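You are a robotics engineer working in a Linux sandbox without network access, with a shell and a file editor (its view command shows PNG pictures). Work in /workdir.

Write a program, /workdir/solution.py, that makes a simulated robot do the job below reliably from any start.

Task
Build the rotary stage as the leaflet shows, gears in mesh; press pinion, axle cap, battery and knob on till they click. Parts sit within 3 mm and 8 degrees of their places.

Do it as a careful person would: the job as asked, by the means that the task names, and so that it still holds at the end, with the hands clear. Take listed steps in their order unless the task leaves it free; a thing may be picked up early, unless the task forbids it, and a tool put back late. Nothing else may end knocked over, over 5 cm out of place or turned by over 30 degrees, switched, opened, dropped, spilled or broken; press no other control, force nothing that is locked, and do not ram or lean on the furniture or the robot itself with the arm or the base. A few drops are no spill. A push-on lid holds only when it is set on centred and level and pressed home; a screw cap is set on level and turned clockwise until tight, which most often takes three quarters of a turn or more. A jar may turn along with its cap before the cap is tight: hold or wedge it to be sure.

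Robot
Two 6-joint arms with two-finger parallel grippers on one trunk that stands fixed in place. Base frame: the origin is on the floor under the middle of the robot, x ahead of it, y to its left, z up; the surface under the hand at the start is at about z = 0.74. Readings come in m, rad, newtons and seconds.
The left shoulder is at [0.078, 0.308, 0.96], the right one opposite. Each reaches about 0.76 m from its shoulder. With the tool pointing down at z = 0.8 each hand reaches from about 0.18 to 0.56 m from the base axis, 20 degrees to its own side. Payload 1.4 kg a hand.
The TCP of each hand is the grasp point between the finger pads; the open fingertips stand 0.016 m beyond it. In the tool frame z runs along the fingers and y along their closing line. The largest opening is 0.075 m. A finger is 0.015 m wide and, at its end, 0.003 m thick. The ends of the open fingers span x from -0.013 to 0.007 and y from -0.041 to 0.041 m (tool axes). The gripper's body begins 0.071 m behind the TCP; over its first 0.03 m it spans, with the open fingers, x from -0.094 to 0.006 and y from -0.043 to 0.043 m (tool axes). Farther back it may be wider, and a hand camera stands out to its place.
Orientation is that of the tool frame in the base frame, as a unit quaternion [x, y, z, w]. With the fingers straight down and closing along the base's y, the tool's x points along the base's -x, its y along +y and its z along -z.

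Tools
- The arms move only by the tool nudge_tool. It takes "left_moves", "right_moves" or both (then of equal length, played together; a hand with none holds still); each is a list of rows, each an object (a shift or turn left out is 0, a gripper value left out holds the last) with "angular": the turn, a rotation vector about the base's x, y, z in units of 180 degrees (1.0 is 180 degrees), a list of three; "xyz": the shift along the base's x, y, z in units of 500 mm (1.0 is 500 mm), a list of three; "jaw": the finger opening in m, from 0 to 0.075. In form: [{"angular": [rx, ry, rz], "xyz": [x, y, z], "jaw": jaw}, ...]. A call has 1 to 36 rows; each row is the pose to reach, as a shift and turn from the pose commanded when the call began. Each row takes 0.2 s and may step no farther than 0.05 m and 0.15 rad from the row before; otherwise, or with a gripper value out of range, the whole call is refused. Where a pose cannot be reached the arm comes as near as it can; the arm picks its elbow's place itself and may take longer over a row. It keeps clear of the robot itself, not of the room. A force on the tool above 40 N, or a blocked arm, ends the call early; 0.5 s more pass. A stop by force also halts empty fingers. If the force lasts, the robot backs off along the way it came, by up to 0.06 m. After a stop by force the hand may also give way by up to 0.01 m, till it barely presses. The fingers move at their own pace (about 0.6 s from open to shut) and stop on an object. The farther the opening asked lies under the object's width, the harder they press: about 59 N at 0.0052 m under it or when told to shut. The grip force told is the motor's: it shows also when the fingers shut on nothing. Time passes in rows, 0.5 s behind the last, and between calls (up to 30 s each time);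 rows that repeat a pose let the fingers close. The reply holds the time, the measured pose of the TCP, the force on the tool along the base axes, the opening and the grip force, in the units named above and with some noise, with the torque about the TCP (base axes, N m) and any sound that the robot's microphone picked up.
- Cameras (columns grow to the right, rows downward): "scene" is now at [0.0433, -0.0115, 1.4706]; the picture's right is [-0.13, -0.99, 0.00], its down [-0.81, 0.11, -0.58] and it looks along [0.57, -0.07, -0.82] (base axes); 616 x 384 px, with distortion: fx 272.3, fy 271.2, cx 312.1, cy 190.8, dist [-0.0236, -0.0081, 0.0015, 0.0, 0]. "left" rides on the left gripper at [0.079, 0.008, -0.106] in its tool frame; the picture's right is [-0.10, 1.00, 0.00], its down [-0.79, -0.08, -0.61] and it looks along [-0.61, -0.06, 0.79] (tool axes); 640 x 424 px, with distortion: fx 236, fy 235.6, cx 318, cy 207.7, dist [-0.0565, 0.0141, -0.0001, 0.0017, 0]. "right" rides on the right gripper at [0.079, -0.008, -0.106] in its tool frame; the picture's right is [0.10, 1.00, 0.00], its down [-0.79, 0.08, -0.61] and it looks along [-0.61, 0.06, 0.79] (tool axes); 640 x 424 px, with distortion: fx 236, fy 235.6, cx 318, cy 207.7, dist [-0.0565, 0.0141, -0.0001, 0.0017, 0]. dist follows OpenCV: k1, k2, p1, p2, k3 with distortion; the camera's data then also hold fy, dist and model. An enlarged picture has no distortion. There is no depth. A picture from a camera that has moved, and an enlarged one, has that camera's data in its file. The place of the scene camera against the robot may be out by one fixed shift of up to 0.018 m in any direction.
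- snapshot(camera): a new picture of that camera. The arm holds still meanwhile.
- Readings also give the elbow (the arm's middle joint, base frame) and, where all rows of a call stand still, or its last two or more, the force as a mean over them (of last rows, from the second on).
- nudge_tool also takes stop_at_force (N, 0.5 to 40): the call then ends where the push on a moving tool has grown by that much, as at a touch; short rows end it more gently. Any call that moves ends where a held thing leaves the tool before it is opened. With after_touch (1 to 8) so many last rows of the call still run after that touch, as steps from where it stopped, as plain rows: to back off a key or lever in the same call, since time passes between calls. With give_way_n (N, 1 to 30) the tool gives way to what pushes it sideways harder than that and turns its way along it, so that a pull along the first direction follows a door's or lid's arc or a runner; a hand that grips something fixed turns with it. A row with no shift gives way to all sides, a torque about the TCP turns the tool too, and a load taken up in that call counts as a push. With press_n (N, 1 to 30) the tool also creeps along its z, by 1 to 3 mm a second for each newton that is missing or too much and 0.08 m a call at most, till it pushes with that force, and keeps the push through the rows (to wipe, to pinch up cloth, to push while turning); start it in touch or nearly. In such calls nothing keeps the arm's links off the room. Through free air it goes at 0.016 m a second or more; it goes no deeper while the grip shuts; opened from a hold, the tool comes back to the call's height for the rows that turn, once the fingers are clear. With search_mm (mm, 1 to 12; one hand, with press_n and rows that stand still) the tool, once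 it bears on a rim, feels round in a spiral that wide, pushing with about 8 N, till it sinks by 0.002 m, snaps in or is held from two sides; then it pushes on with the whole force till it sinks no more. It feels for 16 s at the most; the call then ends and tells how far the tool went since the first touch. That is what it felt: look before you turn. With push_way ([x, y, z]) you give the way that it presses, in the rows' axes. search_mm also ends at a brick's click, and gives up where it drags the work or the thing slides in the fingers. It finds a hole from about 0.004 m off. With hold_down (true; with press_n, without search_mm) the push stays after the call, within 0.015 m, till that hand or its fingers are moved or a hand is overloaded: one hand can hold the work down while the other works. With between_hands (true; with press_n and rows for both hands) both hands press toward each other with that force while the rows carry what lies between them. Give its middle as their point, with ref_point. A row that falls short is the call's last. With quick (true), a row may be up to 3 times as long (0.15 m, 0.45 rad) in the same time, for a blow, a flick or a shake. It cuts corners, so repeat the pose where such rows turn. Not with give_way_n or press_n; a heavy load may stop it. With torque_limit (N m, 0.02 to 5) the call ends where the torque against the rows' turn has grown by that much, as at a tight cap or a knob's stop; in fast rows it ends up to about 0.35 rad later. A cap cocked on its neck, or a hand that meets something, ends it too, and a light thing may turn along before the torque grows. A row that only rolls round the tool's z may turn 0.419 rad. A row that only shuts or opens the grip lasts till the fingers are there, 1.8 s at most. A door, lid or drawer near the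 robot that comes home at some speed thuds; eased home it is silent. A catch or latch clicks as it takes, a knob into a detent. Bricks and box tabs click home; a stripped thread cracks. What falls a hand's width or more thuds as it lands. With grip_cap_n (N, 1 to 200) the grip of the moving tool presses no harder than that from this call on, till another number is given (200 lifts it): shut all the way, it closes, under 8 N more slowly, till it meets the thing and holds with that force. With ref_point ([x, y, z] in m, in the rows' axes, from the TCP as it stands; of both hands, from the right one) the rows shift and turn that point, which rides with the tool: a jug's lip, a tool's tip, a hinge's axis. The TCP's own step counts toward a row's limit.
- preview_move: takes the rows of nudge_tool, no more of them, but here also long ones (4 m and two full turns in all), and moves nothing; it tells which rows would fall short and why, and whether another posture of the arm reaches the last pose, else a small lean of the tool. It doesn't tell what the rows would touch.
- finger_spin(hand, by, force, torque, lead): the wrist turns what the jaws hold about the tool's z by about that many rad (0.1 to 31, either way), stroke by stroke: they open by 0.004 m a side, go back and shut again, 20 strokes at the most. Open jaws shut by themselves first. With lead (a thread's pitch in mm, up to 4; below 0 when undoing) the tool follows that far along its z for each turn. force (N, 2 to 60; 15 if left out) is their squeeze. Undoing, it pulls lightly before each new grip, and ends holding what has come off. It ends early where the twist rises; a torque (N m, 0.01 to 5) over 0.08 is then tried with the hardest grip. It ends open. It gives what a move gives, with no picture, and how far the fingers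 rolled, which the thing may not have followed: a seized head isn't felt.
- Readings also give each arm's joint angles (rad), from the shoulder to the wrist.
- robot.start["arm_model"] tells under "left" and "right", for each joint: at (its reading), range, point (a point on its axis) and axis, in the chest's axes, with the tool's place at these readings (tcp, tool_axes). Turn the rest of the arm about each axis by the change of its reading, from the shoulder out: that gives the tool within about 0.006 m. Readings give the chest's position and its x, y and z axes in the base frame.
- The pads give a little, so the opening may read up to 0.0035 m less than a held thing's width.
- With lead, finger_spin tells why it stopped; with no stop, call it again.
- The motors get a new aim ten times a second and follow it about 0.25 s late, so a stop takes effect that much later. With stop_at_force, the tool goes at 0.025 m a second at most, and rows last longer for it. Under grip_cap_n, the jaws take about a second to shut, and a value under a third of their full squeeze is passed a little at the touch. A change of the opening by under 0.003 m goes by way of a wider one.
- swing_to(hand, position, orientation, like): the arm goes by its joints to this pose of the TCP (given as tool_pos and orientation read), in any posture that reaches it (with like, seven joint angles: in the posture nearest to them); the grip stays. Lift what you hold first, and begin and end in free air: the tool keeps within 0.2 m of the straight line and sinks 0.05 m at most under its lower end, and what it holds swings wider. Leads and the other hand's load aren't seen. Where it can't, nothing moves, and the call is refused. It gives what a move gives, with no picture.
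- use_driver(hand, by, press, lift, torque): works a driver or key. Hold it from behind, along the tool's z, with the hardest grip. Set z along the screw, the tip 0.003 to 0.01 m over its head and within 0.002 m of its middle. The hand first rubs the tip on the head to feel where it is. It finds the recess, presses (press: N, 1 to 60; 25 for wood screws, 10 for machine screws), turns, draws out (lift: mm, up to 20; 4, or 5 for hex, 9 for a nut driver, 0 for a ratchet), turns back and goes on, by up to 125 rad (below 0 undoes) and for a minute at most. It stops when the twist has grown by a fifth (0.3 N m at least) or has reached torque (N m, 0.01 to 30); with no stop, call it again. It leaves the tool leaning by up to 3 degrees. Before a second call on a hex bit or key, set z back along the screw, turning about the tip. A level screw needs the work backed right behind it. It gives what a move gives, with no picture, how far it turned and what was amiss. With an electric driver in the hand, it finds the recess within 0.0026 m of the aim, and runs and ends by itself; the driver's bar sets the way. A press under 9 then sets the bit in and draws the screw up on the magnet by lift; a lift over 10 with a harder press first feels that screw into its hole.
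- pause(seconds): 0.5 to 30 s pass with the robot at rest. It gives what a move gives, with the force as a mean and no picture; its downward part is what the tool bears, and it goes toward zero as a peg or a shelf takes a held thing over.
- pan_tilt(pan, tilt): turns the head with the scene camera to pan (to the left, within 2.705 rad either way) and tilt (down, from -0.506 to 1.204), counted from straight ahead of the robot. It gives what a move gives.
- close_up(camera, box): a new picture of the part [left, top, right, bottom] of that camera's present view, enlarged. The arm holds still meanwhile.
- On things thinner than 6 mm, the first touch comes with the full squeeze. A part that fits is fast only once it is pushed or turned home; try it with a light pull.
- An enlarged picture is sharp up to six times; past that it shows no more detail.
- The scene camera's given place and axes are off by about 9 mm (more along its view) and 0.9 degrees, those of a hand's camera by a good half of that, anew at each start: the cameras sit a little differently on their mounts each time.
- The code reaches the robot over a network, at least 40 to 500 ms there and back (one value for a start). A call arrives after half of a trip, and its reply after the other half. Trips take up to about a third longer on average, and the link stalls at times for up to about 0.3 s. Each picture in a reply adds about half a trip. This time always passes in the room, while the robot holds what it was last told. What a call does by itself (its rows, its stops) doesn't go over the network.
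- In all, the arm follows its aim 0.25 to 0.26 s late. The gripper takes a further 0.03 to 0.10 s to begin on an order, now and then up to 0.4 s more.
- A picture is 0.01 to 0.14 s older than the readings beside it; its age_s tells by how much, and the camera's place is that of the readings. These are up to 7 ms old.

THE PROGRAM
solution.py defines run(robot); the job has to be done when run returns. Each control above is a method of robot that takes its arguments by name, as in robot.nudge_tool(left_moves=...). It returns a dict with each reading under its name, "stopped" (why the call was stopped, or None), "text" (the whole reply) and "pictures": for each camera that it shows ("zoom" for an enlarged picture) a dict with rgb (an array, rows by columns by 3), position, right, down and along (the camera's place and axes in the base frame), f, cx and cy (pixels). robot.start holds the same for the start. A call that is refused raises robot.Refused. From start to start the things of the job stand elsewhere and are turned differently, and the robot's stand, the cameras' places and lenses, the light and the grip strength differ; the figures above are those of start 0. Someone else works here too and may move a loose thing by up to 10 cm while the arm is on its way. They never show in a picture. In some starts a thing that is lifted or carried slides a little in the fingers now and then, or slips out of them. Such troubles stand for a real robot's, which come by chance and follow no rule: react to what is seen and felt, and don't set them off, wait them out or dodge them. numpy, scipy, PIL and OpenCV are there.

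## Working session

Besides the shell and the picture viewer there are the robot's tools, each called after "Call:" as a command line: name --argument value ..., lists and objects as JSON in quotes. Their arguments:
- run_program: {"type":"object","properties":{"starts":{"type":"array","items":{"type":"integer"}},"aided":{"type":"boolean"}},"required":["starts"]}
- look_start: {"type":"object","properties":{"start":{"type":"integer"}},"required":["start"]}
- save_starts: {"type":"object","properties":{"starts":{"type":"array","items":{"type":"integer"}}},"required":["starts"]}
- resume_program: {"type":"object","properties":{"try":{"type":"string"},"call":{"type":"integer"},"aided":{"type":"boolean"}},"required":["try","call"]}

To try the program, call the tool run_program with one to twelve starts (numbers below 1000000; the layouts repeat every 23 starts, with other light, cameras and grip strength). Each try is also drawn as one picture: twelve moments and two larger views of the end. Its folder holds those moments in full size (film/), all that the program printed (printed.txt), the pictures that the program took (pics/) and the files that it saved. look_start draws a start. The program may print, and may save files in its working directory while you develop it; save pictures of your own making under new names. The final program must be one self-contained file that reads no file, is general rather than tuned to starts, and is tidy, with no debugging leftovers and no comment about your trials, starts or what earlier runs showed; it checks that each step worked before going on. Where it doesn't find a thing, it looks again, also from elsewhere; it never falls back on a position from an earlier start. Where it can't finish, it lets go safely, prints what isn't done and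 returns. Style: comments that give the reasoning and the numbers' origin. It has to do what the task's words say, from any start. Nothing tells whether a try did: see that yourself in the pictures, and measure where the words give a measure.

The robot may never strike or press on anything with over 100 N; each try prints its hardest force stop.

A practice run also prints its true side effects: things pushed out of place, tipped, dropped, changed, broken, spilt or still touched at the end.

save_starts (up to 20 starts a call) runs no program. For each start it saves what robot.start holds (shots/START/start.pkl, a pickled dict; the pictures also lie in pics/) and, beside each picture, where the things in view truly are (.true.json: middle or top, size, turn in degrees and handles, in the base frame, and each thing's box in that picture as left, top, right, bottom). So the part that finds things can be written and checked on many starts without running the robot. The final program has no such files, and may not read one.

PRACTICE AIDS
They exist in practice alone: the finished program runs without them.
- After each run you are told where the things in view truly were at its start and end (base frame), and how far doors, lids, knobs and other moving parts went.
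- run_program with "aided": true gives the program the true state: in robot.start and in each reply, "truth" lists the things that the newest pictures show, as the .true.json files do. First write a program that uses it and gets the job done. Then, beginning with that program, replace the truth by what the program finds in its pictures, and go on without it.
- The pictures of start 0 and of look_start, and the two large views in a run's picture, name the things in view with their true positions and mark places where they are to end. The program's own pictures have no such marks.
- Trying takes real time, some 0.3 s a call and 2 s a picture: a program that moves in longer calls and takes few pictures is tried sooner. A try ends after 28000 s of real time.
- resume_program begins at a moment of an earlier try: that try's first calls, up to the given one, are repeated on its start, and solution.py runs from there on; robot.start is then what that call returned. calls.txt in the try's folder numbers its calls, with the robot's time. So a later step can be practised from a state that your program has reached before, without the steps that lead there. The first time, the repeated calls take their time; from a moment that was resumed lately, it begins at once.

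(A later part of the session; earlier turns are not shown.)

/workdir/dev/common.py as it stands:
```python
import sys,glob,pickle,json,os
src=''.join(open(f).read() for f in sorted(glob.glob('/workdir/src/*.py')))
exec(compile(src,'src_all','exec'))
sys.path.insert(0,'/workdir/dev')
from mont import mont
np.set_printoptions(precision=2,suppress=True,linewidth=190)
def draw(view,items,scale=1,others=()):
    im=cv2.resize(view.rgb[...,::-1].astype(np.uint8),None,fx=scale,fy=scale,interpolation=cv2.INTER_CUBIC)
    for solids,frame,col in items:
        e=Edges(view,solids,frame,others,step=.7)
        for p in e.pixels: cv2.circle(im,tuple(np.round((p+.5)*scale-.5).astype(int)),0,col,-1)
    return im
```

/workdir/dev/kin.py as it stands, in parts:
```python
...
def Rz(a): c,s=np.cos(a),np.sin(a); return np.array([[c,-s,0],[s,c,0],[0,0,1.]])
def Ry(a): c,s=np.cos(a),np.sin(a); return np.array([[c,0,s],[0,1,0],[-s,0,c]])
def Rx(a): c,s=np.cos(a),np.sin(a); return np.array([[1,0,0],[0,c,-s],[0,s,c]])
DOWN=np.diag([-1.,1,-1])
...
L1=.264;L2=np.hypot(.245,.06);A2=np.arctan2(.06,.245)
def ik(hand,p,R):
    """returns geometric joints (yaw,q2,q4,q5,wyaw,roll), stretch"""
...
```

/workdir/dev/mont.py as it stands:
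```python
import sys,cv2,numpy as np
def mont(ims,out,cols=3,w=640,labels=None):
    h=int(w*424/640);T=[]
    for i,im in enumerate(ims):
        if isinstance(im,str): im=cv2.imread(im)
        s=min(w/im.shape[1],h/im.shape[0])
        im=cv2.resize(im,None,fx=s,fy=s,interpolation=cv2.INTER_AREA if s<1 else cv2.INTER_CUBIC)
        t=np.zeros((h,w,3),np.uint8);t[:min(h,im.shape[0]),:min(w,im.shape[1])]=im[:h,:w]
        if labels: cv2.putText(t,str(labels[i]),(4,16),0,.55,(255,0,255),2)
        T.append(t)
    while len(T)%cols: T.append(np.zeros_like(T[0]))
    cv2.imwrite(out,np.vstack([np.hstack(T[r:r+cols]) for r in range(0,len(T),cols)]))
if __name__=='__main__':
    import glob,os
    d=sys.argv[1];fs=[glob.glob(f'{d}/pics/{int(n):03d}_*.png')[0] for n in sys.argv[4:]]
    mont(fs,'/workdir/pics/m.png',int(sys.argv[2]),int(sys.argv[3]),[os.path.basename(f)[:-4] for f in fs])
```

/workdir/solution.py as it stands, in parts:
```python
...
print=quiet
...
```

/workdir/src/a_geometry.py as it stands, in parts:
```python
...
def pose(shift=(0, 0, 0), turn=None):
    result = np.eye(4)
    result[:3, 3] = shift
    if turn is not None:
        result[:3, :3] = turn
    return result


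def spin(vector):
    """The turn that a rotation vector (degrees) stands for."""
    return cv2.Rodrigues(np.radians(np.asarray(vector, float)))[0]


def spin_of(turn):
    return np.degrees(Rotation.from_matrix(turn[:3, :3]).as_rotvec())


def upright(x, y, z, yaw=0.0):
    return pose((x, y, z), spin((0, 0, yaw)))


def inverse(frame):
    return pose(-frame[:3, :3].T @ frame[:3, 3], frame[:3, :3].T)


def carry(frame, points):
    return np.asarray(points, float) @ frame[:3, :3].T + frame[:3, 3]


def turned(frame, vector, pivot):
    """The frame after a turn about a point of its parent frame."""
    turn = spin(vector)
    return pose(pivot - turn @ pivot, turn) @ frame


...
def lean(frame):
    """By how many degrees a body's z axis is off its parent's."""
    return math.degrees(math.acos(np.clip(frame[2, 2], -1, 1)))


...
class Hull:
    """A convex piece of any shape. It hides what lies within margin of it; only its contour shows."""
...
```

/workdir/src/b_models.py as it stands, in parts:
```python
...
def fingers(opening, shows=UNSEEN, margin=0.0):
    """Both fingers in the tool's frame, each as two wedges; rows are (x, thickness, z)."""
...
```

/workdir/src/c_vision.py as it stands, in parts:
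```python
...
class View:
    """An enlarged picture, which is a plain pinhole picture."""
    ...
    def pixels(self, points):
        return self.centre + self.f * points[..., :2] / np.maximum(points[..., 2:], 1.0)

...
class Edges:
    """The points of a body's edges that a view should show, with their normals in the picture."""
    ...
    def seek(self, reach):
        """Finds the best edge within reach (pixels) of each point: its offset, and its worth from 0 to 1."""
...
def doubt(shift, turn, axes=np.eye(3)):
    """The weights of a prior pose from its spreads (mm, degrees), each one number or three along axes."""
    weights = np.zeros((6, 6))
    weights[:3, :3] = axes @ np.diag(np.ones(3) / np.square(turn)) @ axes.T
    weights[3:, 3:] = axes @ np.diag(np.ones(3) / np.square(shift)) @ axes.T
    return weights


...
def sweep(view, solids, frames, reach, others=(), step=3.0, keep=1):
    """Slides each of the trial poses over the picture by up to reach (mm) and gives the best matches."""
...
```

View /workdir/pics/m8.png

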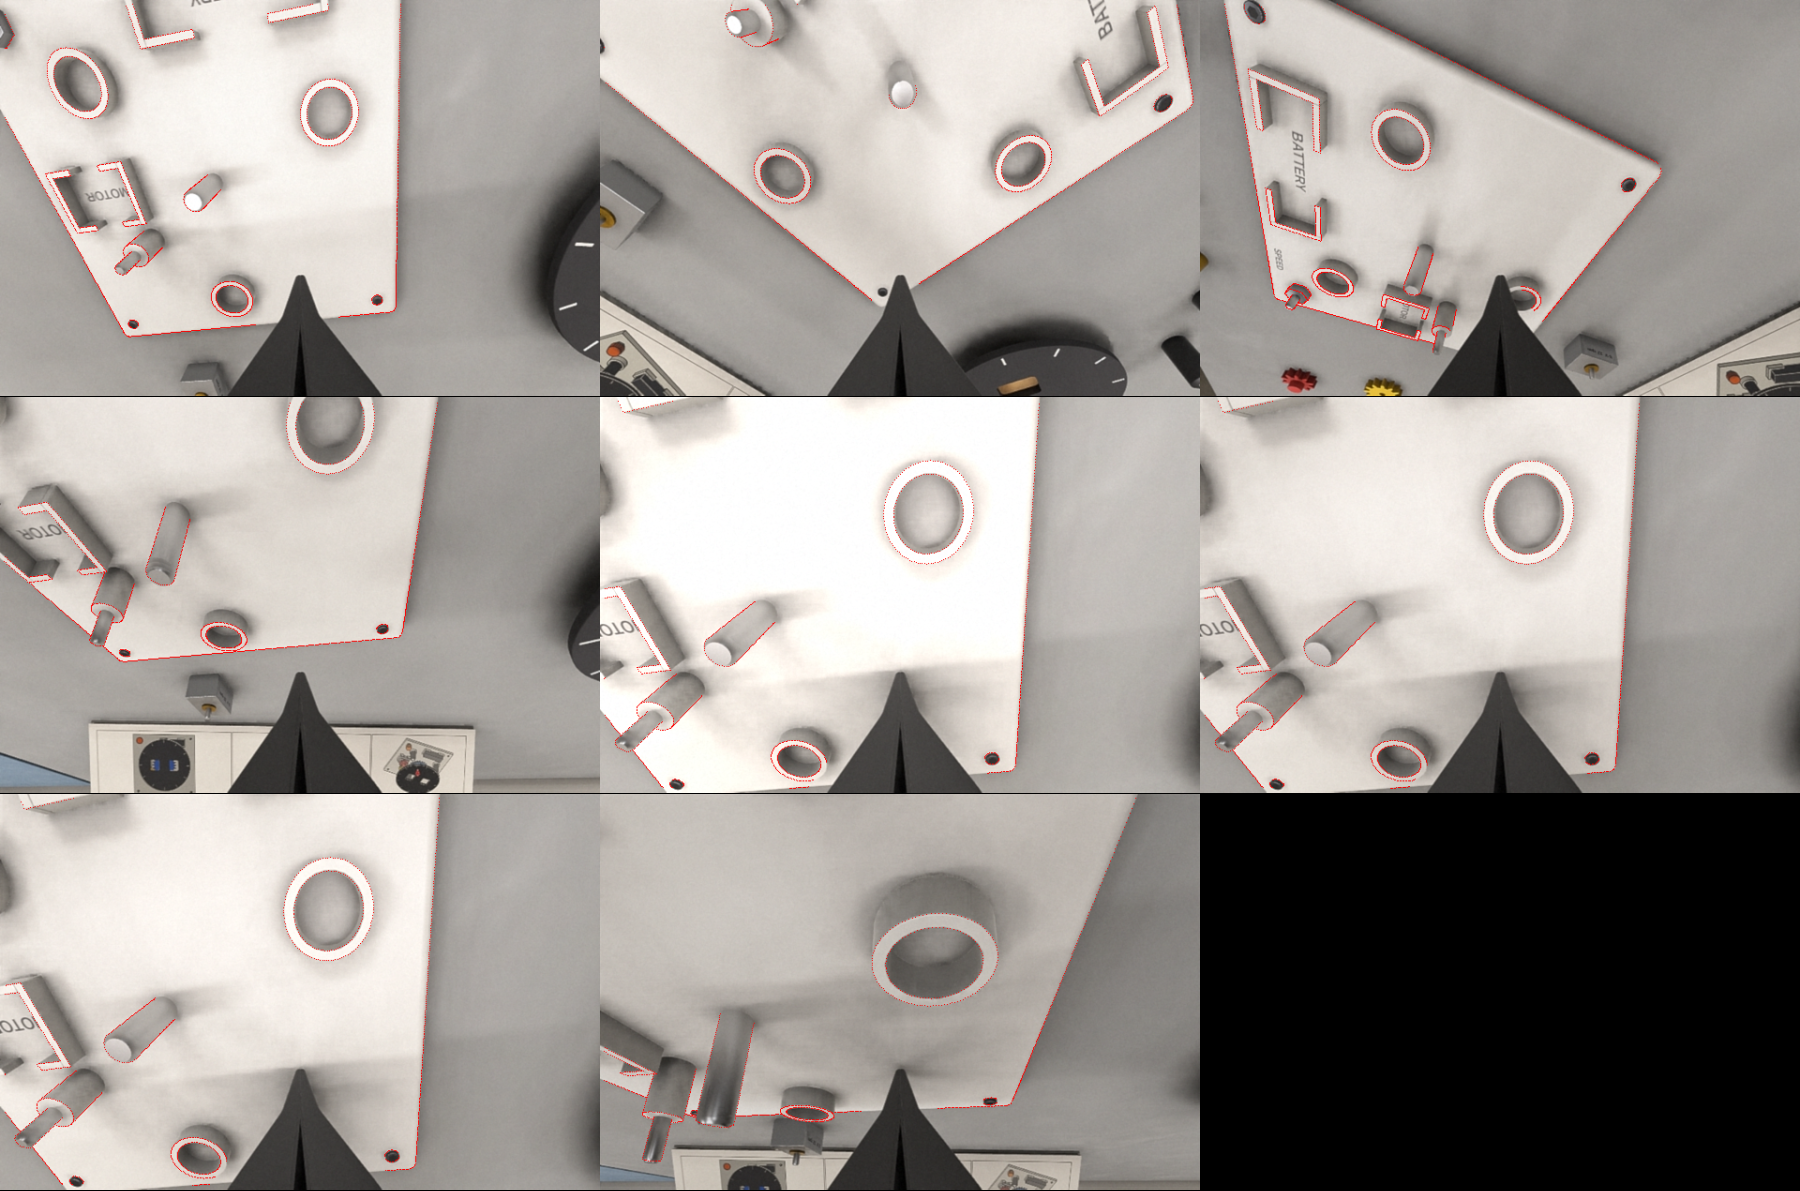

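```bash
cd /workdir/dev && cat > an6b.py <<'EOF'
from common import *
from scipy.optimize import least_squares
from kin import ik,L1,L2,A2,Rz,Ry,Rx,DOWN
def toolpose(r,h): return pose(1e3*np.array(r[h+'_tool_pos']),Rotation.from_quat(r[h+'_orientation']).as_matrix())
def fk(h,q):
    q1,q2,q4,q5,b,c=q;a=q2+q4+q5-np.pi;e=q4-A2
    R=Rz(q1)@Ry(a)@Rx(b)@Rz(c)@DOWN
    W=np.array([.06,.3 if h=='left' else -.3,.96])+Rz(q1)@[.02+L1*np.sin(q2)+L2*np.sin(q2+e)-.074*np.sin(a),0,L1*np.cos(q2)+L2*np.cos(q2+e)-.074*np.cos(a)]
    return pose(1e3*(W+R@[.044,0,.1663]),R)
import os
if not os.path.exists('an6b.pkl'):
  out={}
  for st,run in ((8,'006'),(9,'006'),(14,'006'),(4,'005')):
    L=pickle.load(open(f'../runs/{run}_start{st}/log.pkl','rb'))
    if run=='006': info=L[0][2];h=info['h'];W=upright(info['c'][0]*1e3,info['c'][1]*1e3,753,info['yaw']);L=L[1:-1]
    else: h='right';W=upright(468,-55,753,-90)
    M=[]
    for n,t,k,r in L:
        if h+'_tool_pos' in r: last=r;T=toolpose(r,h)
        if n=='close_up' and t in('pose','hover','low','step','base'):
            v=View(r['pictures']['zoom']);pr=inverse(v.camera)@W
            oth=[(fingers(last[h+'_grip_width']*1e3,margin=4),inverse(v.camera)@T)]
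            tc=inverse(v.camera)@T
            c=sweep(v,BASE,[turned(pr,tc[:3,2]*a,tc[:3,3]) for a in range(-8,9,2)],25,oth,keep=3)
            f=max([Fit([v],BASE,pr,doubt(15,4),np.zeros(3),(8,6,3,2,1,.7),oth,begin=fr) for s,fr in c],key=lambda f:f.share)
            if f.share>.8: M.append((t,v.camera,T,f.frame))
    out[st]=(h,W,M);print(st,len(M))
  pickle.dump(out,open('an6b.pkl','wb'))
for st,(h,W,M) in pickle.load(open('an6b.pkl','rb')).items():
    m=np.mean([inverse(T)@c for t,c,T,f in M],0);u,_,vt=np.linalg.svd(m[:3,:3]);m[:3,:3]=u@vt
    Q=[ik(h,(c@inverse(m))[:3,3]/1e3,(c@inverse(m))[:3,:3])[0] for t,c,T,f in M]
    def res(x,show=0):
        r=[]
        for (t,c,T,f),q in zip(M,Q):
            a=fk(h,q+np.radians(x[:6]));b=W@inverse(f)@inverse(m)@pose(x[9:12],spin(x[6:9]))
            e=np.r_[b[:3,3]-a[:3,3],spin_of(b[:3,:3]@a[:3,:3].T)]
            if show and t!='step':print('  ',t,e)
            r.append(e/[1,1,1,.15,.15,.15]*(.3 if t=='step' else 1))
        return np.r_[np.concatenate(r),x[:6]/4,x[6:9]/.6,x[9:12]/4]
    o=least_squares(res,np.zeros(12));print(st,h,o.x,'mount',m[:3,3]);res(o.x,1)
for s in range(0,23,4):
    S=pickle.load(open(f'../shots/{s}/start.pkl','rb'));T={t['name']:t for t in json.load(open(f'../shots/{s}/pics/000_scene.true.json'))['things']}
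    print(S['chest position'],T['stage base']['centre'],T['stage base']['foot_top_z'],T['stage base']['yaw'],T['stage base']['tilt'])
print(S['arm_model']['left'])
EOF
python3 an6b.py
```

```text
8 16
9 16
14 13
4 15
8 left [ 1.38  3.72 -3.96  3.36 -2.07  3.14 -0.42  0.01  0.05  0.61  0.23  8.66] mount [  79.1     7.3  -107.63]
   pose [ 1.42 -1.12  1.44  0.16 -0.18 -0.09]
   pose [ 0.21 -0.43 -0.82 -0.03  0.18 -0.15]
   pose [-1.88  1.37 -0.65  0.05  0.03  0.17]
   pose [-1.32  1.08 -3.45 -0.22  0.19 -0.1 ]
   hover [ 2.13  1.11  1.72  0.13 -0.23  0.17]
   low [ 2.49 -0.78  2.66  0.22 -0.25 -0.09]
   hover [-0.55 -0.26 -2.78 -0.12  0.28 -0.22]
   low [ 0.8   0.08 -1.01 -0.25  0.16 -0.21]
9 right [-0.55  3.53 -3.77  4.37 -1.58  2.84  0.79 -0.4   0.09  6.06 -1.22  2.02] mount [  78.44   -7.95 -105.76]
   pose [-0.1  -1.07  0.19 -0.12 -0.1  -0.2 ]
   pose [ 1.06  1.28  0.77  0.03  0.05 -0.05]
   pose [ 2.88  0.75  0.16 -0.02 -0.04 -0.11]
   pose [-1.47  0.69 -3.49  0.09  0.3   0.38]
   hover [ 0.09  0.53  0.95 -0.06 -0.16  0.02]
   low [ 1.65 -0.98  2.22 -0.06 -0.18 -0.14]
   hover [-0.56 -0.62 -1.63 -0.    0.14  0.12]
   low [-0.17  0.08 -0.19 -0.03  0.07  0.2 ]
14 left [-1.52  1.96 -1.91  1.    4.02 -4.47  0.46  0.15 -0.09  2.96 -0.7   2.22] mount [  78.7     7.46 -107.46]
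   pose [ 0.   -0.85  0.24 -0.12 -0.   -0.08]
   pose [-0.76  1.25 -0.63  0.01 -0.02  0.09]
   pose [1.25 0.67 0.26 0.02 0.03 0.23]
   pose [-0.33  0.55 -1.82  0.16  0.05  0.11]
   hover [ 0.94 -0.65  1.07 -0.12 -0.15 -0.04]
   low [ 0.64 -1.    1.55 -0.11 -0.02 -0.07]
   hover [-0.44 -0.12 -1.62  0.15  0.12  0.01]
   low [ 0.03 -1.03 -0.02  0.1   0.04 -0.06]
4 right [ 0.35 -0.7   0.46  0.1  -0.87  0.21  0.37  0.26  0.    1.28  0.22 -0.75] mount [  78.31   -8.2  -106.04]
   base [-0.75  0.23  1.01 -0.05 -0.11  0.07]
   base [-0.85  0.98  0.88 -0.43 -0.09 -0.04]
   base [-0.57 -0.1   0.3   0.13 -0.08  0.15]
   base [-0.56  0.05 -0.12  0.08 -0.02  0.03]
   base [-0.16 -0.18 -0.38  0.14  0.16  0.1 ]
   base [-0.4  -0.15 -0.66  0.19  0.    0.07]
   base [-0.03  0.19  0.79 -0.    0.01 -0.1 ]
   base [-0.16  0.05  0.68  0.02 -0.01 -0.14]
   base [-0.35  0.01  0.59  0.01 -0.14 -0.04]
   base [ 0.63  0.18 -0.7   0.1   0.1  -0.11]
   base [ 0.62  0.16 -0.96  0.01  0.01 -0.14]
   base [ 0.81  0.16 -0.87  0.01  0.11 -0.11]
   base [ 0.28 -0.27 -0.12 -0.14  0.01  0.07]
   base [ 0.21 -0.44 -0.4  -0.15 -0.06  0.04]
   base [ 0.31 -0.51 -0.38 -0.09  0.01  0.06]
[-0.0, 0.0002, 0.9601] [0.469, -0.122, 0.767] [0.74, 0.794] -135.0 0
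[0.0, 0.0001, 0.9601] [0.468, -0.055, 0.767] [0.74, 0.794] -90.0 0
[0.0002, -0.0001, 0.9601] [0.468, 0.195, 0.767] [0.74, 0.794] -90.0 0
[-0.0003, -0.0002, 0.9599] [0.476, 0.045, 0.767] [0.74, 0.794] -45.0 0
[0.0001, -0.0001, 0.9599] [0.518, 0.145, 0.767] [0.74, 0.794] -90.0 0
[-0.0, 0.0002, 0.9601] [0.468, 0.095, 0.767] [0.74, 0.794] -90.0 0
{'at': [0.21345, 0.14259, 0.0, 1.75982, 1.23552, 1.57202, 0.21101], 'range': [[-2.58309, 3.01942], [-1.53589, 2.05949], [0.0, 0.0], [0.03491, 3.05433], [-1.53589, 1.53589], [0.03491, 3.10669], [-2.05949, 2.05949]], 'point': [[0.06, 0.3, -0.0409], [0.0795, 0.2957, 0.0], [0.0795, 0.2957, 0.0], [0.1162, 0.2878, 0.2613], [0.3617, 0.2346, 0.2383], [0.4006, 0.2262, 0.1644], [0.3621, 0.2345, 0.129]], 'axis': [[0.0, 0.0, -1.0], [0.2119, 0.9773, 0.0], [0.0, 0.0, 0.0], [0.2119, 0.9773, 0.0], [0.2119, 0.9773, 0.0], [0.9773, -0.2119, 0.0035], [-0.0037, -0.0004, 1.0]], 'slides': [False, False, False, False, False, False, False], 'tcp': [0.3186, 0.2347, -0.0022], 'tool_axes': [[-1.0, 0.0025, -0.0037], [0.0025, 1.0, 0.0004], [0.0037, 0.0004, -1.0]]}
```

```bash
cd /workdir/dev && cat > an6c.py <<'EOF'
from common import *
from scipy.optimize import least_squares
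from kin import ik,A2
LINKS=[((60,0,960),(0,0,1)),((20,0,0),(0,1,0)),((0,0,264),(0,1,0)),((0,0,math.hypot(245,60)),(0,1,0)),((0,0,74),(-1,0,0)),((0,0,0),(0,0,-1))]
def chain(h,q):
    f=pose((0,300 if h=='left' else -300,0));F=[]
    for (s,ax),a in zip(LINKS,q): f=f@pose(s,spin(np.array(ax)*a));F.append(f)
    return F,f@pose((44,0,166.3))
def toq(h,T):
    q=np.degrees(ik(h,T[:3,3]/1e3,T[:3,:3])[0]);return np.array([q[0],q[1],q[2]-math.degrees(A2),q[3]+math.degrees(A2),q[4],q[5]])
def levers(h,q):
    F,T=chain(h,q);com=carry(T,(-40,0,-120))
    return np.array([np.cross(com-f[:3,3],-UP)@(f[:3,:3]@ax) for f,(s,ax) in zip(F,LINKS)])/100
D=pickle.load(open('an6b.pkl','rb'))
for st,(h,W,M) in D.items():
    m=np.mean([inverse(T)@c for t,c,T,f in M],0);u,_,vt=np.linalg.svd(m[:3,:3]);m[:3,:3]=u@vt
    Q=[toq(h,c@inverse(m)) for t,c,T,f in M]
    assert np.abs(chain(h,Q[0])[1]-M[0][1]@inverse(m)).max()<1e-2,(chain(h,Q[0])[1],M[0][1]@inverse(m))
    LV=[levers(h,q) for q in Q]
    def res(x,show=0):
        r=[]
        for (t,c,T,f),q,lv in zip(M,Q,LV):
            a=chain(h,q+x[:6]+x[12:18]*lv)[1];b=W@inverse(f)@inverse(m)@pose(x[9:12],spin(x[6:9]))
            e=np.r_[b[:3,3]-a[:3,3],spin_of(b[:3,:3]@a[:3,:3].T)]
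            if show and t!='step':print('  ',t,e)
            r.append(e/[1,1,1,.15,.15,.15]*(.3 if t=='step' else 1))
        return np.r_[np.concatenate(r),x[:6]/4,x[6:9]/.6,x[9:12]/3,x[12:]/.6]
    o=least_squares(res,np.zeros(18));print(st,h,o.x[:6],o.x[6:12],o.x[12:],'lev',LV[0]);res(o.x,1)
EOF
python3 an6c.py
```

```text
8 left [ 1.38  6.47 -5.86  3.37 -2.07  3.13] [-0.41 -0.05  0.06  1.1   0.25  7.5 ] [-0.   -0.67  0.83 -0.27  0.08 -0.  ] lev [ 0.    4.7   2.45 -0.05  0.   -0.  ]
   pose [ 0.74 -1.05  0.04  0.18  0.   -0.09]
   pose [ 0.29 -1.   -0.69  0.03  0.19 -0.15]
   pose [-1.68  1.94 -0.5   0.    0.05  0.17]
   pose [-0.46  1.   -0.81 -0.26 -0.12 -0.1 ]
   hover [ 1.14  1.21  0.2   0.16 -0.02  0.17]
   low [ 1.21 -0.65  1.04  0.24 -0.01 -0.09]
   hover [-0.28 -0.28 -0.41 -0.15  0.05 -0.22]
   low [ 0.52  0.12  0.9  -0.27  0.01 -0.21]
9 right [-0.55  6.04 -4.6   4.41 -1.59  2.82] [ 0.8  -0.42  0.1   5.82 -1.2   1.28] [ 0.   -0.52  0.27  0.11 -0.27  0.  ] lev [ 0.    5.13  2.82  0.3   0.   -0.  ]
   pose [-0.29 -1.18 -0.57 -0.18 -0.01 -0.2 ]
   pose [ 0.93  0.94  0.27 -0.02  0.12 -0.06]
   pose [ 2.55  0.8  -0.19 -0.05  0.05 -0.11]
   pose [-1.11  0.93 -1.07  0.25  0.04  0.38]
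   hover [-0.21  0.35  0.14 -0.12 -0.07  0.02]
   low [ 1.25 -1.23  1.37 -0.13 -0.07 -0.14]
   hover [-0.42 -0.52 -0.55  0.07  0.02  0.12]
   low [-0.16  0.09  0.76  0.03 -0.02  0.2 ]
14 left [-1.52  3.37 -2.76  1.03  4.02 -4.48] [ 0.46  0.14 -0.08  3.06 -0.67  1.75] [-0.   -0.32  0.33 -0.05  0.03  0.  ] lev [ 0.    4.86  2.55  0.03  0.   -0.  ]
   pose [-0.31 -0.74 -0.46 -0.08  0.09 -0.08]
   pose [-0.9   1.1  -0.68  0.03 -0.01  0.09]
   pose [1.29 0.82 0.25 0.01 0.05 0.23]
   pose [-0.02  0.43 -0.55  0.1  -0.1   0.11]
   hover [ 0.54 -0.5   0.32 -0.09 -0.05 -0.04]
   low [ 0.12 -0.81  0.76 -0.06  0.09 -0.07]
   hover [-0.31 -0.18 -0.5   0.11  0.    0.01]
   low [-0.04 -1.01  0.89  0.07 -0.04 -0.06]
4 right [ 0.34 -0.99  1.14  0.03 -0.85  0.22] [ 0.35  0.27  0.    1.31  0.2  -0.68] [ 0.    0.06 -0.24  0.23 -0.03  0.05] lev [ 0.    5.22  2.74  0.32 -0.05  0.  ]
   base [-0.67  0.27  1.02 -0.04 -0.12  0.07]
   base [-0.77  1.02  0.89 -0.42 -0.11 -0.04]
   base [-0.49 -0.06  0.31  0.14 -0.09  0.15]
   base [-0.5   0.08 -0.08  0.08 -0.03  0.03]
   base [-0.11 -0.14 -0.34  0.14  0.15  0.1 ]
   base [-0.34 -0.12 -0.62  0.19 -0.    0.07]
   base [-0.    0.23  0.67 -0.01  0.01 -0.09]
   base [-0.13  0.08  0.56  0.01 -0.01 -0.13]
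   base [-0.32  0.05  0.47  0.   -0.14 -0.03]
   base [ 0.6   0.14 -0.48  0.1   0.1  -0.11]
   base [ 0.59  0.13 -0.75  0.01  0.01 -0.15]
   base [ 0.78  0.13 -0.66  0.01  0.12 -0.11]
   base [ 0.27 -0.27 -0.24 -0.15  0.03  0.07]
   base [ 0.21 -0.44 -0.52 -0.16 -0.04  0.04]
   base [ 0.31 -0.51 -0.5  -0.1   0.03  0.06]
```

```bash
cd /workdir/dev && cat > an6d.py <<'EOF'
from common import *
def toolpose(r,h): return pose(1e3*np.array(r[h+'_tool_pos']),Rotation.from_quat(r[h+'_orientation']).as_matrix())
ims=[]
for st in (8,9,14):
    L=pickle.load(open(f'../runs/006_start{st}/log.pkl','rb'))
    info=L[0][2];h=info['h'];W=upright(info['c'][0]*1e3,info['c'][1]*1e3,753,info['yaw'])
    for n,t,k,r in L[1:-1]:
        if h+'_tool_pos' in r: last=r;T=toolpose(r,h);w=r[h+'_grip_width']*1e3
        if n!='close_up': continue
        v=View(r['pictures']['zoom']);T0=inverse(v.camera)@T
        if t=='eye':
            S=fingers(w,DARK)
            c=sweep(v,S,[pose(T0[:3,3]*(s-1))@T0 for s in (.94,.97,1,1.03,1.06)],10,step=1.)
            f=Fit([v],S,T0,doubt(6,.6),carry(T0,(0,0,15)),(3,2,1,.7,.5),begin=c[0][1],step=.5);E=f.frame
            print(st,w,'share',f.share,'cam',inverse(E)[:3,3],inverse(T0)[:3,3],spin_of(inverse(T0)@E),np.sqrt(np.diag(f.spread)))
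            ims.append(draw(v,[(S,E,(0,0,255))],1.5))
        if t=='press' and last[h+'_ft_force'][2]>8:
            pr=inverse(v.camera)@W;oth=[(fingers(w,margin=4),T0)]
            c=sweep(v,BASE,[turned(pr,T0[:3,2]*a,T0[:3,3]) for a in range(-8,9,2)],25,oth,keep=3)
            f=max([Fit([v],BASE,pr,doubt(15,4),np.zeros(3),(8,6,3,2,1,.7),oth,begin=fr) for s,fr in c],key=lambda f:f.share)
            tb=inverse(f.frame)@E
            print('   ',w,last[h+'_ft_force'][2],round(f.share,2),'tip z',carry(tb,[(5,0,15.8),(-6.5,0,15.8)])[:,2],'tilt',lean(tb))
            if len(ims)%2: ims.append(draw(v,[(fingers(w,DARK),E,(0,0,255))],3)[600:1200,500:1400])
mont(ims,'../pics/m.png',2,800)
EOF
python3 an6d.py
```

```text
8 75.0 share 0.8512658227848101 cam [  77.53    4.12 -106.37] [  79.45    7.17 -107.64] [ 0.29 -0.21  1.13] [0.22 0.23 0.11 0.07 0.07 0.13]
    0.0 15.7 0.97 tip z [ 0.03 -0.55] tilt 176.32919617263346
    0.0 26.9 0.97 tip z [ 0.06 -0.57] tilt 176.12331341164762
    0.0 14.8 0.95 tip z [-0.74  5.43] tilt 147.289104326301
9 75.0 share 0.8259493670886076 cam [  77.6    -2.79 -101.07] [  79.29   -7.48 -107.01] [-0.46  0.65 -1.44] [0.24 0.24 0.12 0.08 0.07 0.14]
    0.0 11.7 0.9 tip z [-0.79  1.73] tilt 167.26606853247364
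    0.0 23.5 0.91 tip z [-0.84  1.73] tilt 167.0069443195123
    0.0 19.8 0.94 tip z [-0.8   4.98] tilt 149.67196639623214
14 74.89999999999999 share 0.8259493670886076 cam [  75.18   10.7  -102.8 ] [  78.75    7.29 -107.62] [ 0.49 -0.07 -1.56] [0.22 0.24 0.12 0.08 0.07 0.13]
    0.0 16.8 0.55 tip z [1.91 2.61] tilt 176.24236647444505
    0.0 28.0 0.92 tip z [-0.76  5.7 ] tilt 145.3291241661626
```

View /workdir/pics/m.png

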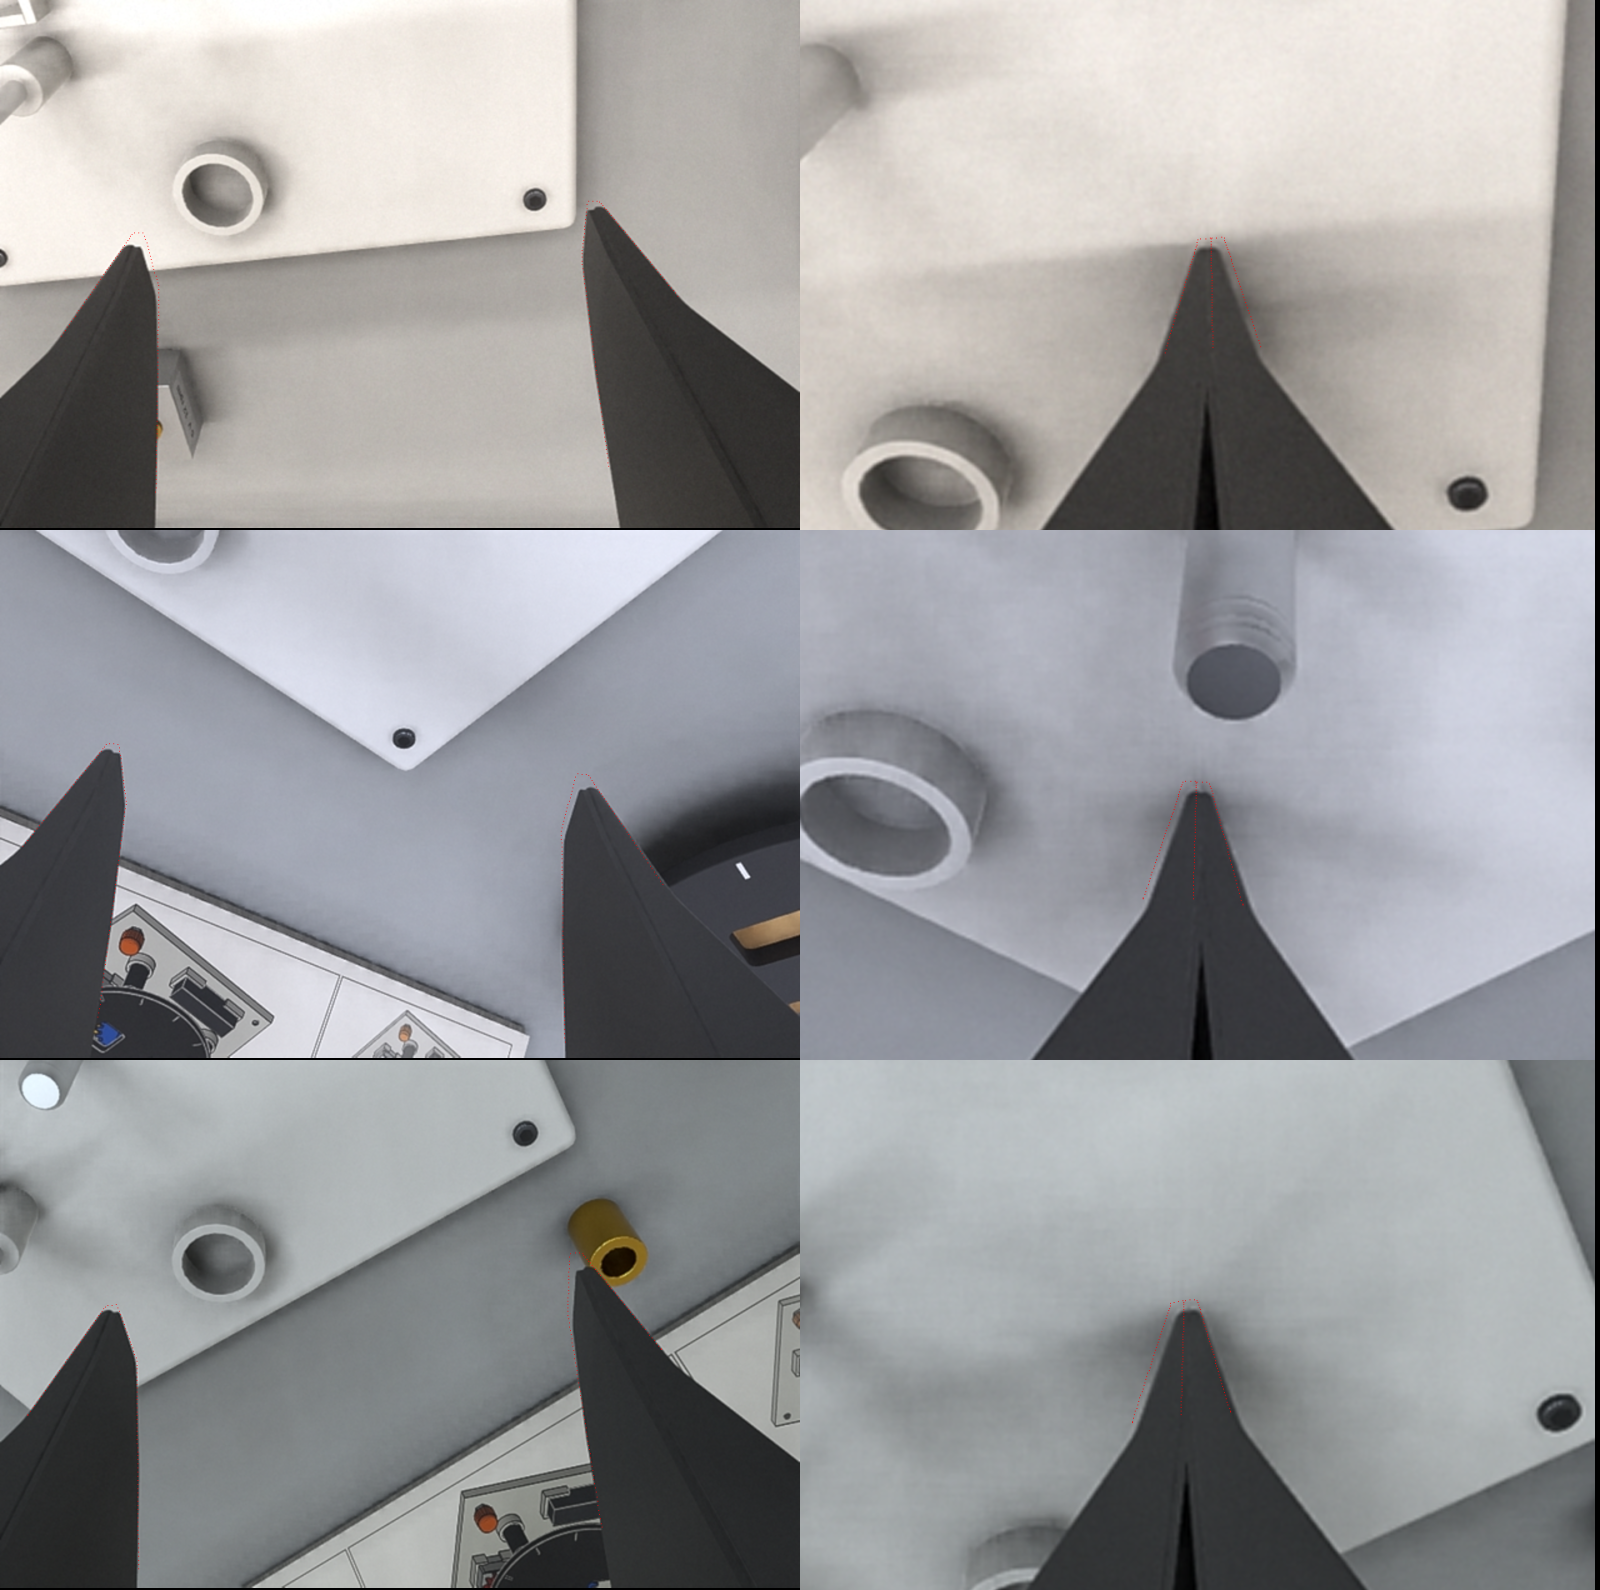

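```bash
cd /workdir/dev && cat bundle.py && cat > calfing3.py <<'EOF'
from common import *
from scipy.optimize import least_squares
def toolpose(r,h): return pose(1e3*np.array(r[h+'_tool_pos']),Rotation.from_quat(r[h+'_orientation']).as_matrix())
G0=dict(xt=4,ta=1.9,xb=-6.5,tb=1.9,xk=6,zk=-13,tk=6,xm=-28,zm=-13,tm=6,yp=0.,xr=6,tr=24,xi=4.,xj=6.,xs=6.,zt=15.8)
def fing(g,w):
    g=type('G',(),g);S=[]
    tip=[(g.xi,g.yp,g.zt),(g.xt,g.ta,g.zt),(g.xb,g.yp,g.zt),(g.xb,g.tb,g.zt)];knee=[(g.xj,g.yp,g.zk),(g.xk,g.tk,g.zk),(g.xm,g.yp,g.zm),(g.xm,g.tm,g.zm)]
    root=[(g.xs,0,-58),(g.xr,g.tr,-58),(-55,0,-42),(-55,18,-42)]
    for s in (1,-1): S+=[Hull((np.array(p,float)+(0,w/2,0))*(1,s,1),DARK) for p in (tip+knee,knee+root)]
    return S
groups=[]
for st in (8,9,14):
    L=pickle.load(open(f'../runs/006_start{st}/log.pkl','rb'));h=L[0][2]['h'];d=[]
    for n,t,k,r in L[1:-1]:
        if h+'_tool_pos' in r: T=toolpose(r,h);w=r[h+'_grip_width']*1e3
        if n=='close_up' and (t=='eye' or t=='low' and len(d)==1):
            v=View(r['pictures']['zoom']);d.append((v,w))
            if t=='eye': T0=inverse(v.camera)@T
    groups.append((T0,d))
L=pickle.load(open('../runs/005_start4/log.pkl','rb'));d=[]
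for i,(n,t,k,r) in enumerate(L):
    if 'right_grip_width' in r: w=r['right_grip_width']*1e3;last=r
    if i in (5,15,32,53,70,78):
        v=View(r['pictures']['zoom']);d.append((v,w))
        if i==5: T0=inverse(v.camera)@toolpose(last,'right')
groups.append((T0,d))
G=dict(G0);Ts=[]
for T0,d in groups: Ts.append(sweep(d[0][0],fing(G,75),[pose(T0[:3,3]*(s-1))@T0 for s in (.94,.97,1,1.03,1.06)],10,step=1.)[0][1])
keys=[k for k in G if k!='zt']
for reach in (3,2,1.5,1,1,.7):
    Mk=[]
    for (T0,d),T in zip(groups,Ts):
        m=[]
        for v,w in d:
            e=Edges(v,fing(G,w),T,(),.5);off,wt=e.seek(max(2,reach*v.f/120));ok=(wt>.9)&(e.points[:,2]>-30)
            m.append(((e.pixels+off[:,None]*e.normals)[ok],e.normals[ok],np.where(e.points[ok,2]>13,3,1.)))
        Mk.append(m)
    def res(x):
        g=dict(G,**dict(zip(keys,x[24:])));r=[];pr=[]
        for gi,((T0,d),T,m) in enumerate(zip(groups,Ts,Mk)):
            y=x[6*gi:];Tt=T@pose(y[3:6],spin(y[:3]))
            for (v,w),(p,n,wt) in zip(d,m):
                if not len(p): continue
                e=Edges(v,fing(g,w),Tt,(),.4)
                dd=p[:,None]-e.pixels[None];j=(np.linalg.norm(dd,axis=2)+20*(n@e.normals.T<.7)).argmin(1)
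                r.append(np.einsum('ij,ij->i',p-e.pixels[j],e.normals[j])*wt*700/v.f)
            pr.append(spin_of(Tt[:3,:3]@T0[:3,:3].T)*10)
        return np.concatenate(r+pr+[(x[24:]-np.array([G0[k] for k in keys]))*.7])
    x0=np.r_[np.zeros(24),[G[k] for k in keys]];r=res(x0)
    J=np.array([(res(x0+np.eye(len(x0))[i]*.02)-r)/.02 for i in range(len(x0))]).T;J[np.abs(J)>40]=0
    W=1/(1+(r/(reach*2))**2);W[-len(keys)-12:]=1
    x=x0-np.linalg.lstsq(J*W[:,None],r*W,rcond=None)[0]
    G.update(zip(keys,x[24:]));Ts=[T@pose(x[6*i+3:6*i+6],spin(x[6*i:6*i+3])) for i,T in enumerate(Ts)];print(round(np.median(np.abs(r)),2),end=' ')
print({k:round(float(v),2) for k,v in G.items()})
for T,(T0,d) in zip(Ts,groups): print(inverse(T)[:3,3]-inverse(T0)[:3,3],spin_of(inverse(T0)@T))
mont([draw(v,[(fing(G,w),T,(0,0,255))],1.5) for T,(T0,d) in zip(Ts[:2],groups) for v,w in d[:2]],'../pics/m.png',2,800)
EOF
python3 calfing3.py
```

```text
from common import *
def bundle(model,G,free,groups,F,reaches=(1.2,1.2,1.2,.6,.6,.6),nodark=True,minf=300,step=1.13,priors=None,others=None):
  G=dict(G);F=list(F)
  for reach in reaches:
    S=model(G);rows=[]
    Sd=[model({**G,k:G[k]+1e-4}) for k in free];n=len(free)+6*len(groups)
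    for gi,g in enumerate(groups):
      for v in g:
        if v.f<minf: continue
        e=Edges(v,S,F[gi],others[gi] if others else (),step)
        if len(e.points)<3: continue
        px=max(2,reach*v.f/np.median(e.depths));off,w=e.seek(px)
        w=w*np.clip(1-(off/px)**2,0,1)**2
        if nodark: w=w*(v.colours(e.pixels[:,None]+e.normals[:,None]*np.array([-6,6])[:,None]).mean(2).min(1)>75)
        J=np.zeros((len(off),n));eye=inverse(F[gi])[:3,3]
        for k,Sk in enumerate(Sd):
            P=np.vstack([s.edges(eye,step) for s in Sk])
            if len(P)!=len(e.keep): continue
            J[:,k]=np.einsum('ij,ij->i',v.pixels(carry(F[gi],P[e.keep,:3]))-e.pixels,e.normals)/1e-4
        J[np.abs(J)>80]=0
        for k in range(6):
            d=np.zeros(6);d[k]=1e-3
            J[:,len(free)+6*gi+k]=np.einsum('ij,ij->i',v.pixels(carry(F[gi]@pose(d[3:],spin(d[:3])),e.points))-e.pixels,e.normals)/1e-3
        rows.append(np.c_[J,off]*np.sqrt(w)[:,None])
    A=np.vstack(rows);H=A[:,:-1].T@A[:,:-1]+np.eye(n)*1.
    if priors is not None: H[len(free):,len(free):]+=np.diag(np.tile(priors,len(groups)))
    x=np.linalg.solve(H,A[:,:-1].T@A[:,-1])
    for k,nm in enumerate(free): G[nm]+=x[k]
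    for gi in range(len(groups)): d=x[len(free)+6*gi:][:6];F[gi]=F[gi]@pose(d[3:],spin(d[:3]))
  sd=np.sqrt(np.diag(np.linalg.inv(H)))*.5
  print('rms %.2f'%A[:,-1].std(),' '.join(f'{k}={G[k]:.2f}({sd[i]:.2f})' for i,k in enumerate(free)))
  return G,F
def loadview(f):
  j=json.load(open(f+'.json'));j['rgb']=cv2.imread(f+'.png')[...,::-1];return View(j)
1.81 0.91 0.74 0.66 0.61 0.55 {'xt': 5.02, 'ta': 1.49, 'xb': -6.85, 'tb': 1.9, 'xk': 5.02, 'zk': -11.66, 'tk': 6.36, 'xm': -27.32, 'zm': -10.91, 'tm': 6.0, 'yp': -0.71, 'xr': 2.1, 'tr': 27.07, 'xi': 4.1, 'xj': 12.39, 'xs': 0.42, 'zt': 15.8}
[-3.23 -0.31  5.61] [-0.1  -0.14 -0.03]
[-4.21  1.13  9.18] [ 0.18  0.02 -0.08]
[-4.33  1.41  8.91] [ 0.34 -0.06 -0.38]
[-4.89  0.63  0.69] [0.26 0.14 0.07]
```

```bash
cd /workdir/dev && cat > t1.py <<'EOF'
from common import *
ims=[]
for st,pts in ((8,((108,205),(478,172))),(9,((90,180),(470,215)))):
    L=pickle.load(open(f'../runs/006_start{st}/log.pkl','rb'))
    e=[r for n,t,k,r in L if t=='eye'][0]['pictures']['zoom']['rgb'];c=[r for n,t,k,r in L if t=='low'][0]['pictures']['zoom']['rgb']
    g=lambda im:(255*(im/255.)**.5).astype(np.uint8)[...,::-1]
    for x,y in pts: ims.append(cv2.resize(g(e[y-25:y+115,x-70:x+70]),None,fx=4,fy=4,interpolation=cv2.INTER_CUBIC))
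    ims.append(cv2.resize(g(c[280:360,280:360]),None,fx=7,fy=7,interpolation=cv2.INTER_CUBIC))
mont(ims,'../pics/m.png',3,560)
EOF
python3 t1.py
```

```text
(no output)
```

View /workdir/pics/m.png

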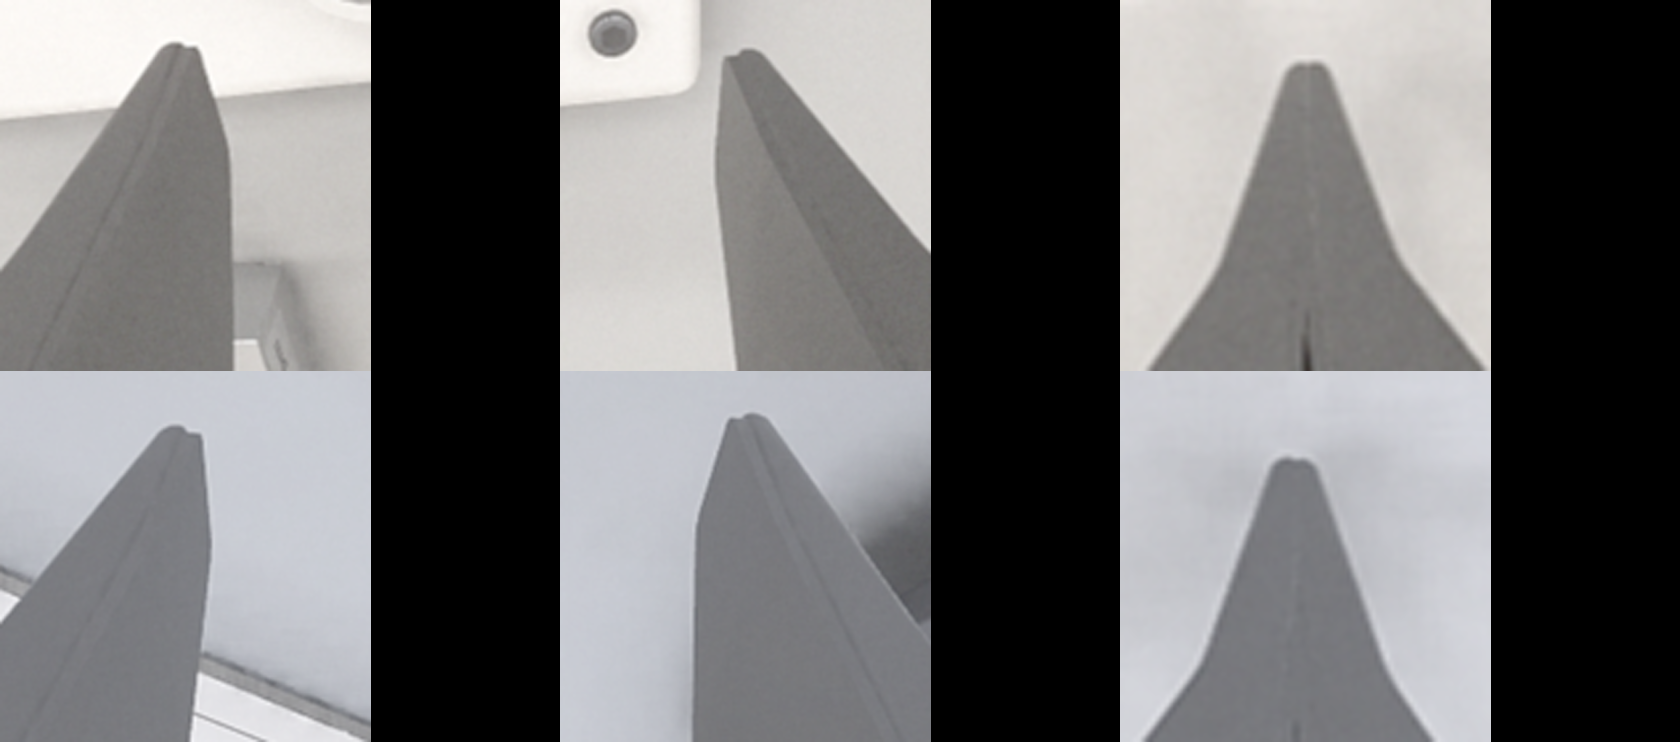

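```bash
cd /workdir/dev && sed -e "s/if n=='close_up' and (t=='eye' or t=='low' and len(d)==1)/if n=='close_up' and t=='eye'/" -e "s/if i in (5,15,32,53,70,78):/if i in (5,10,15,20,32,39,53,66,70,78) and w>10:/" -e "s/keys=\[k for k in G if k!='zt'\]/keys=[k for k in G if k not in('zt','yp','xt','xb','tb','tm')]/" -e "s/)\*\.7\])/)*2])/" -e 's/\.T)\*10)/.T)*30)/' calfing3.py > calfing4.py && python3 calfing4.py
```

```text
1.83 1.32 1.11 1.0 0.86 0.8 {'xt': 4.0, 'ta': 2.62, 'xb': -6.5, 'tb': 1.9, 'xk': 4.61, 'zk': -11.34, 'tk': 6.9, 'xm': -28.77, 'zm': -11.9, 'tm': 6.0, 'yp': 0.0, 'xr': 5.27, 'tr': 24.67, 'xi': 3.38, 'xj': 10.12, 'xs': 6.0, 'zt': 15.8}
[-2.2  -0.4   3.39] [-0.04 -0.03  0.04]
[-3.37  1.21  6.83] [ 0.05  0.02 -0.05]
[-3.36  1.49  6.21] [ 0.14 -0.01 -0.1 ]
[-4.33  0.89 -1.96] [ 0.19  0.03 -0.13]
```

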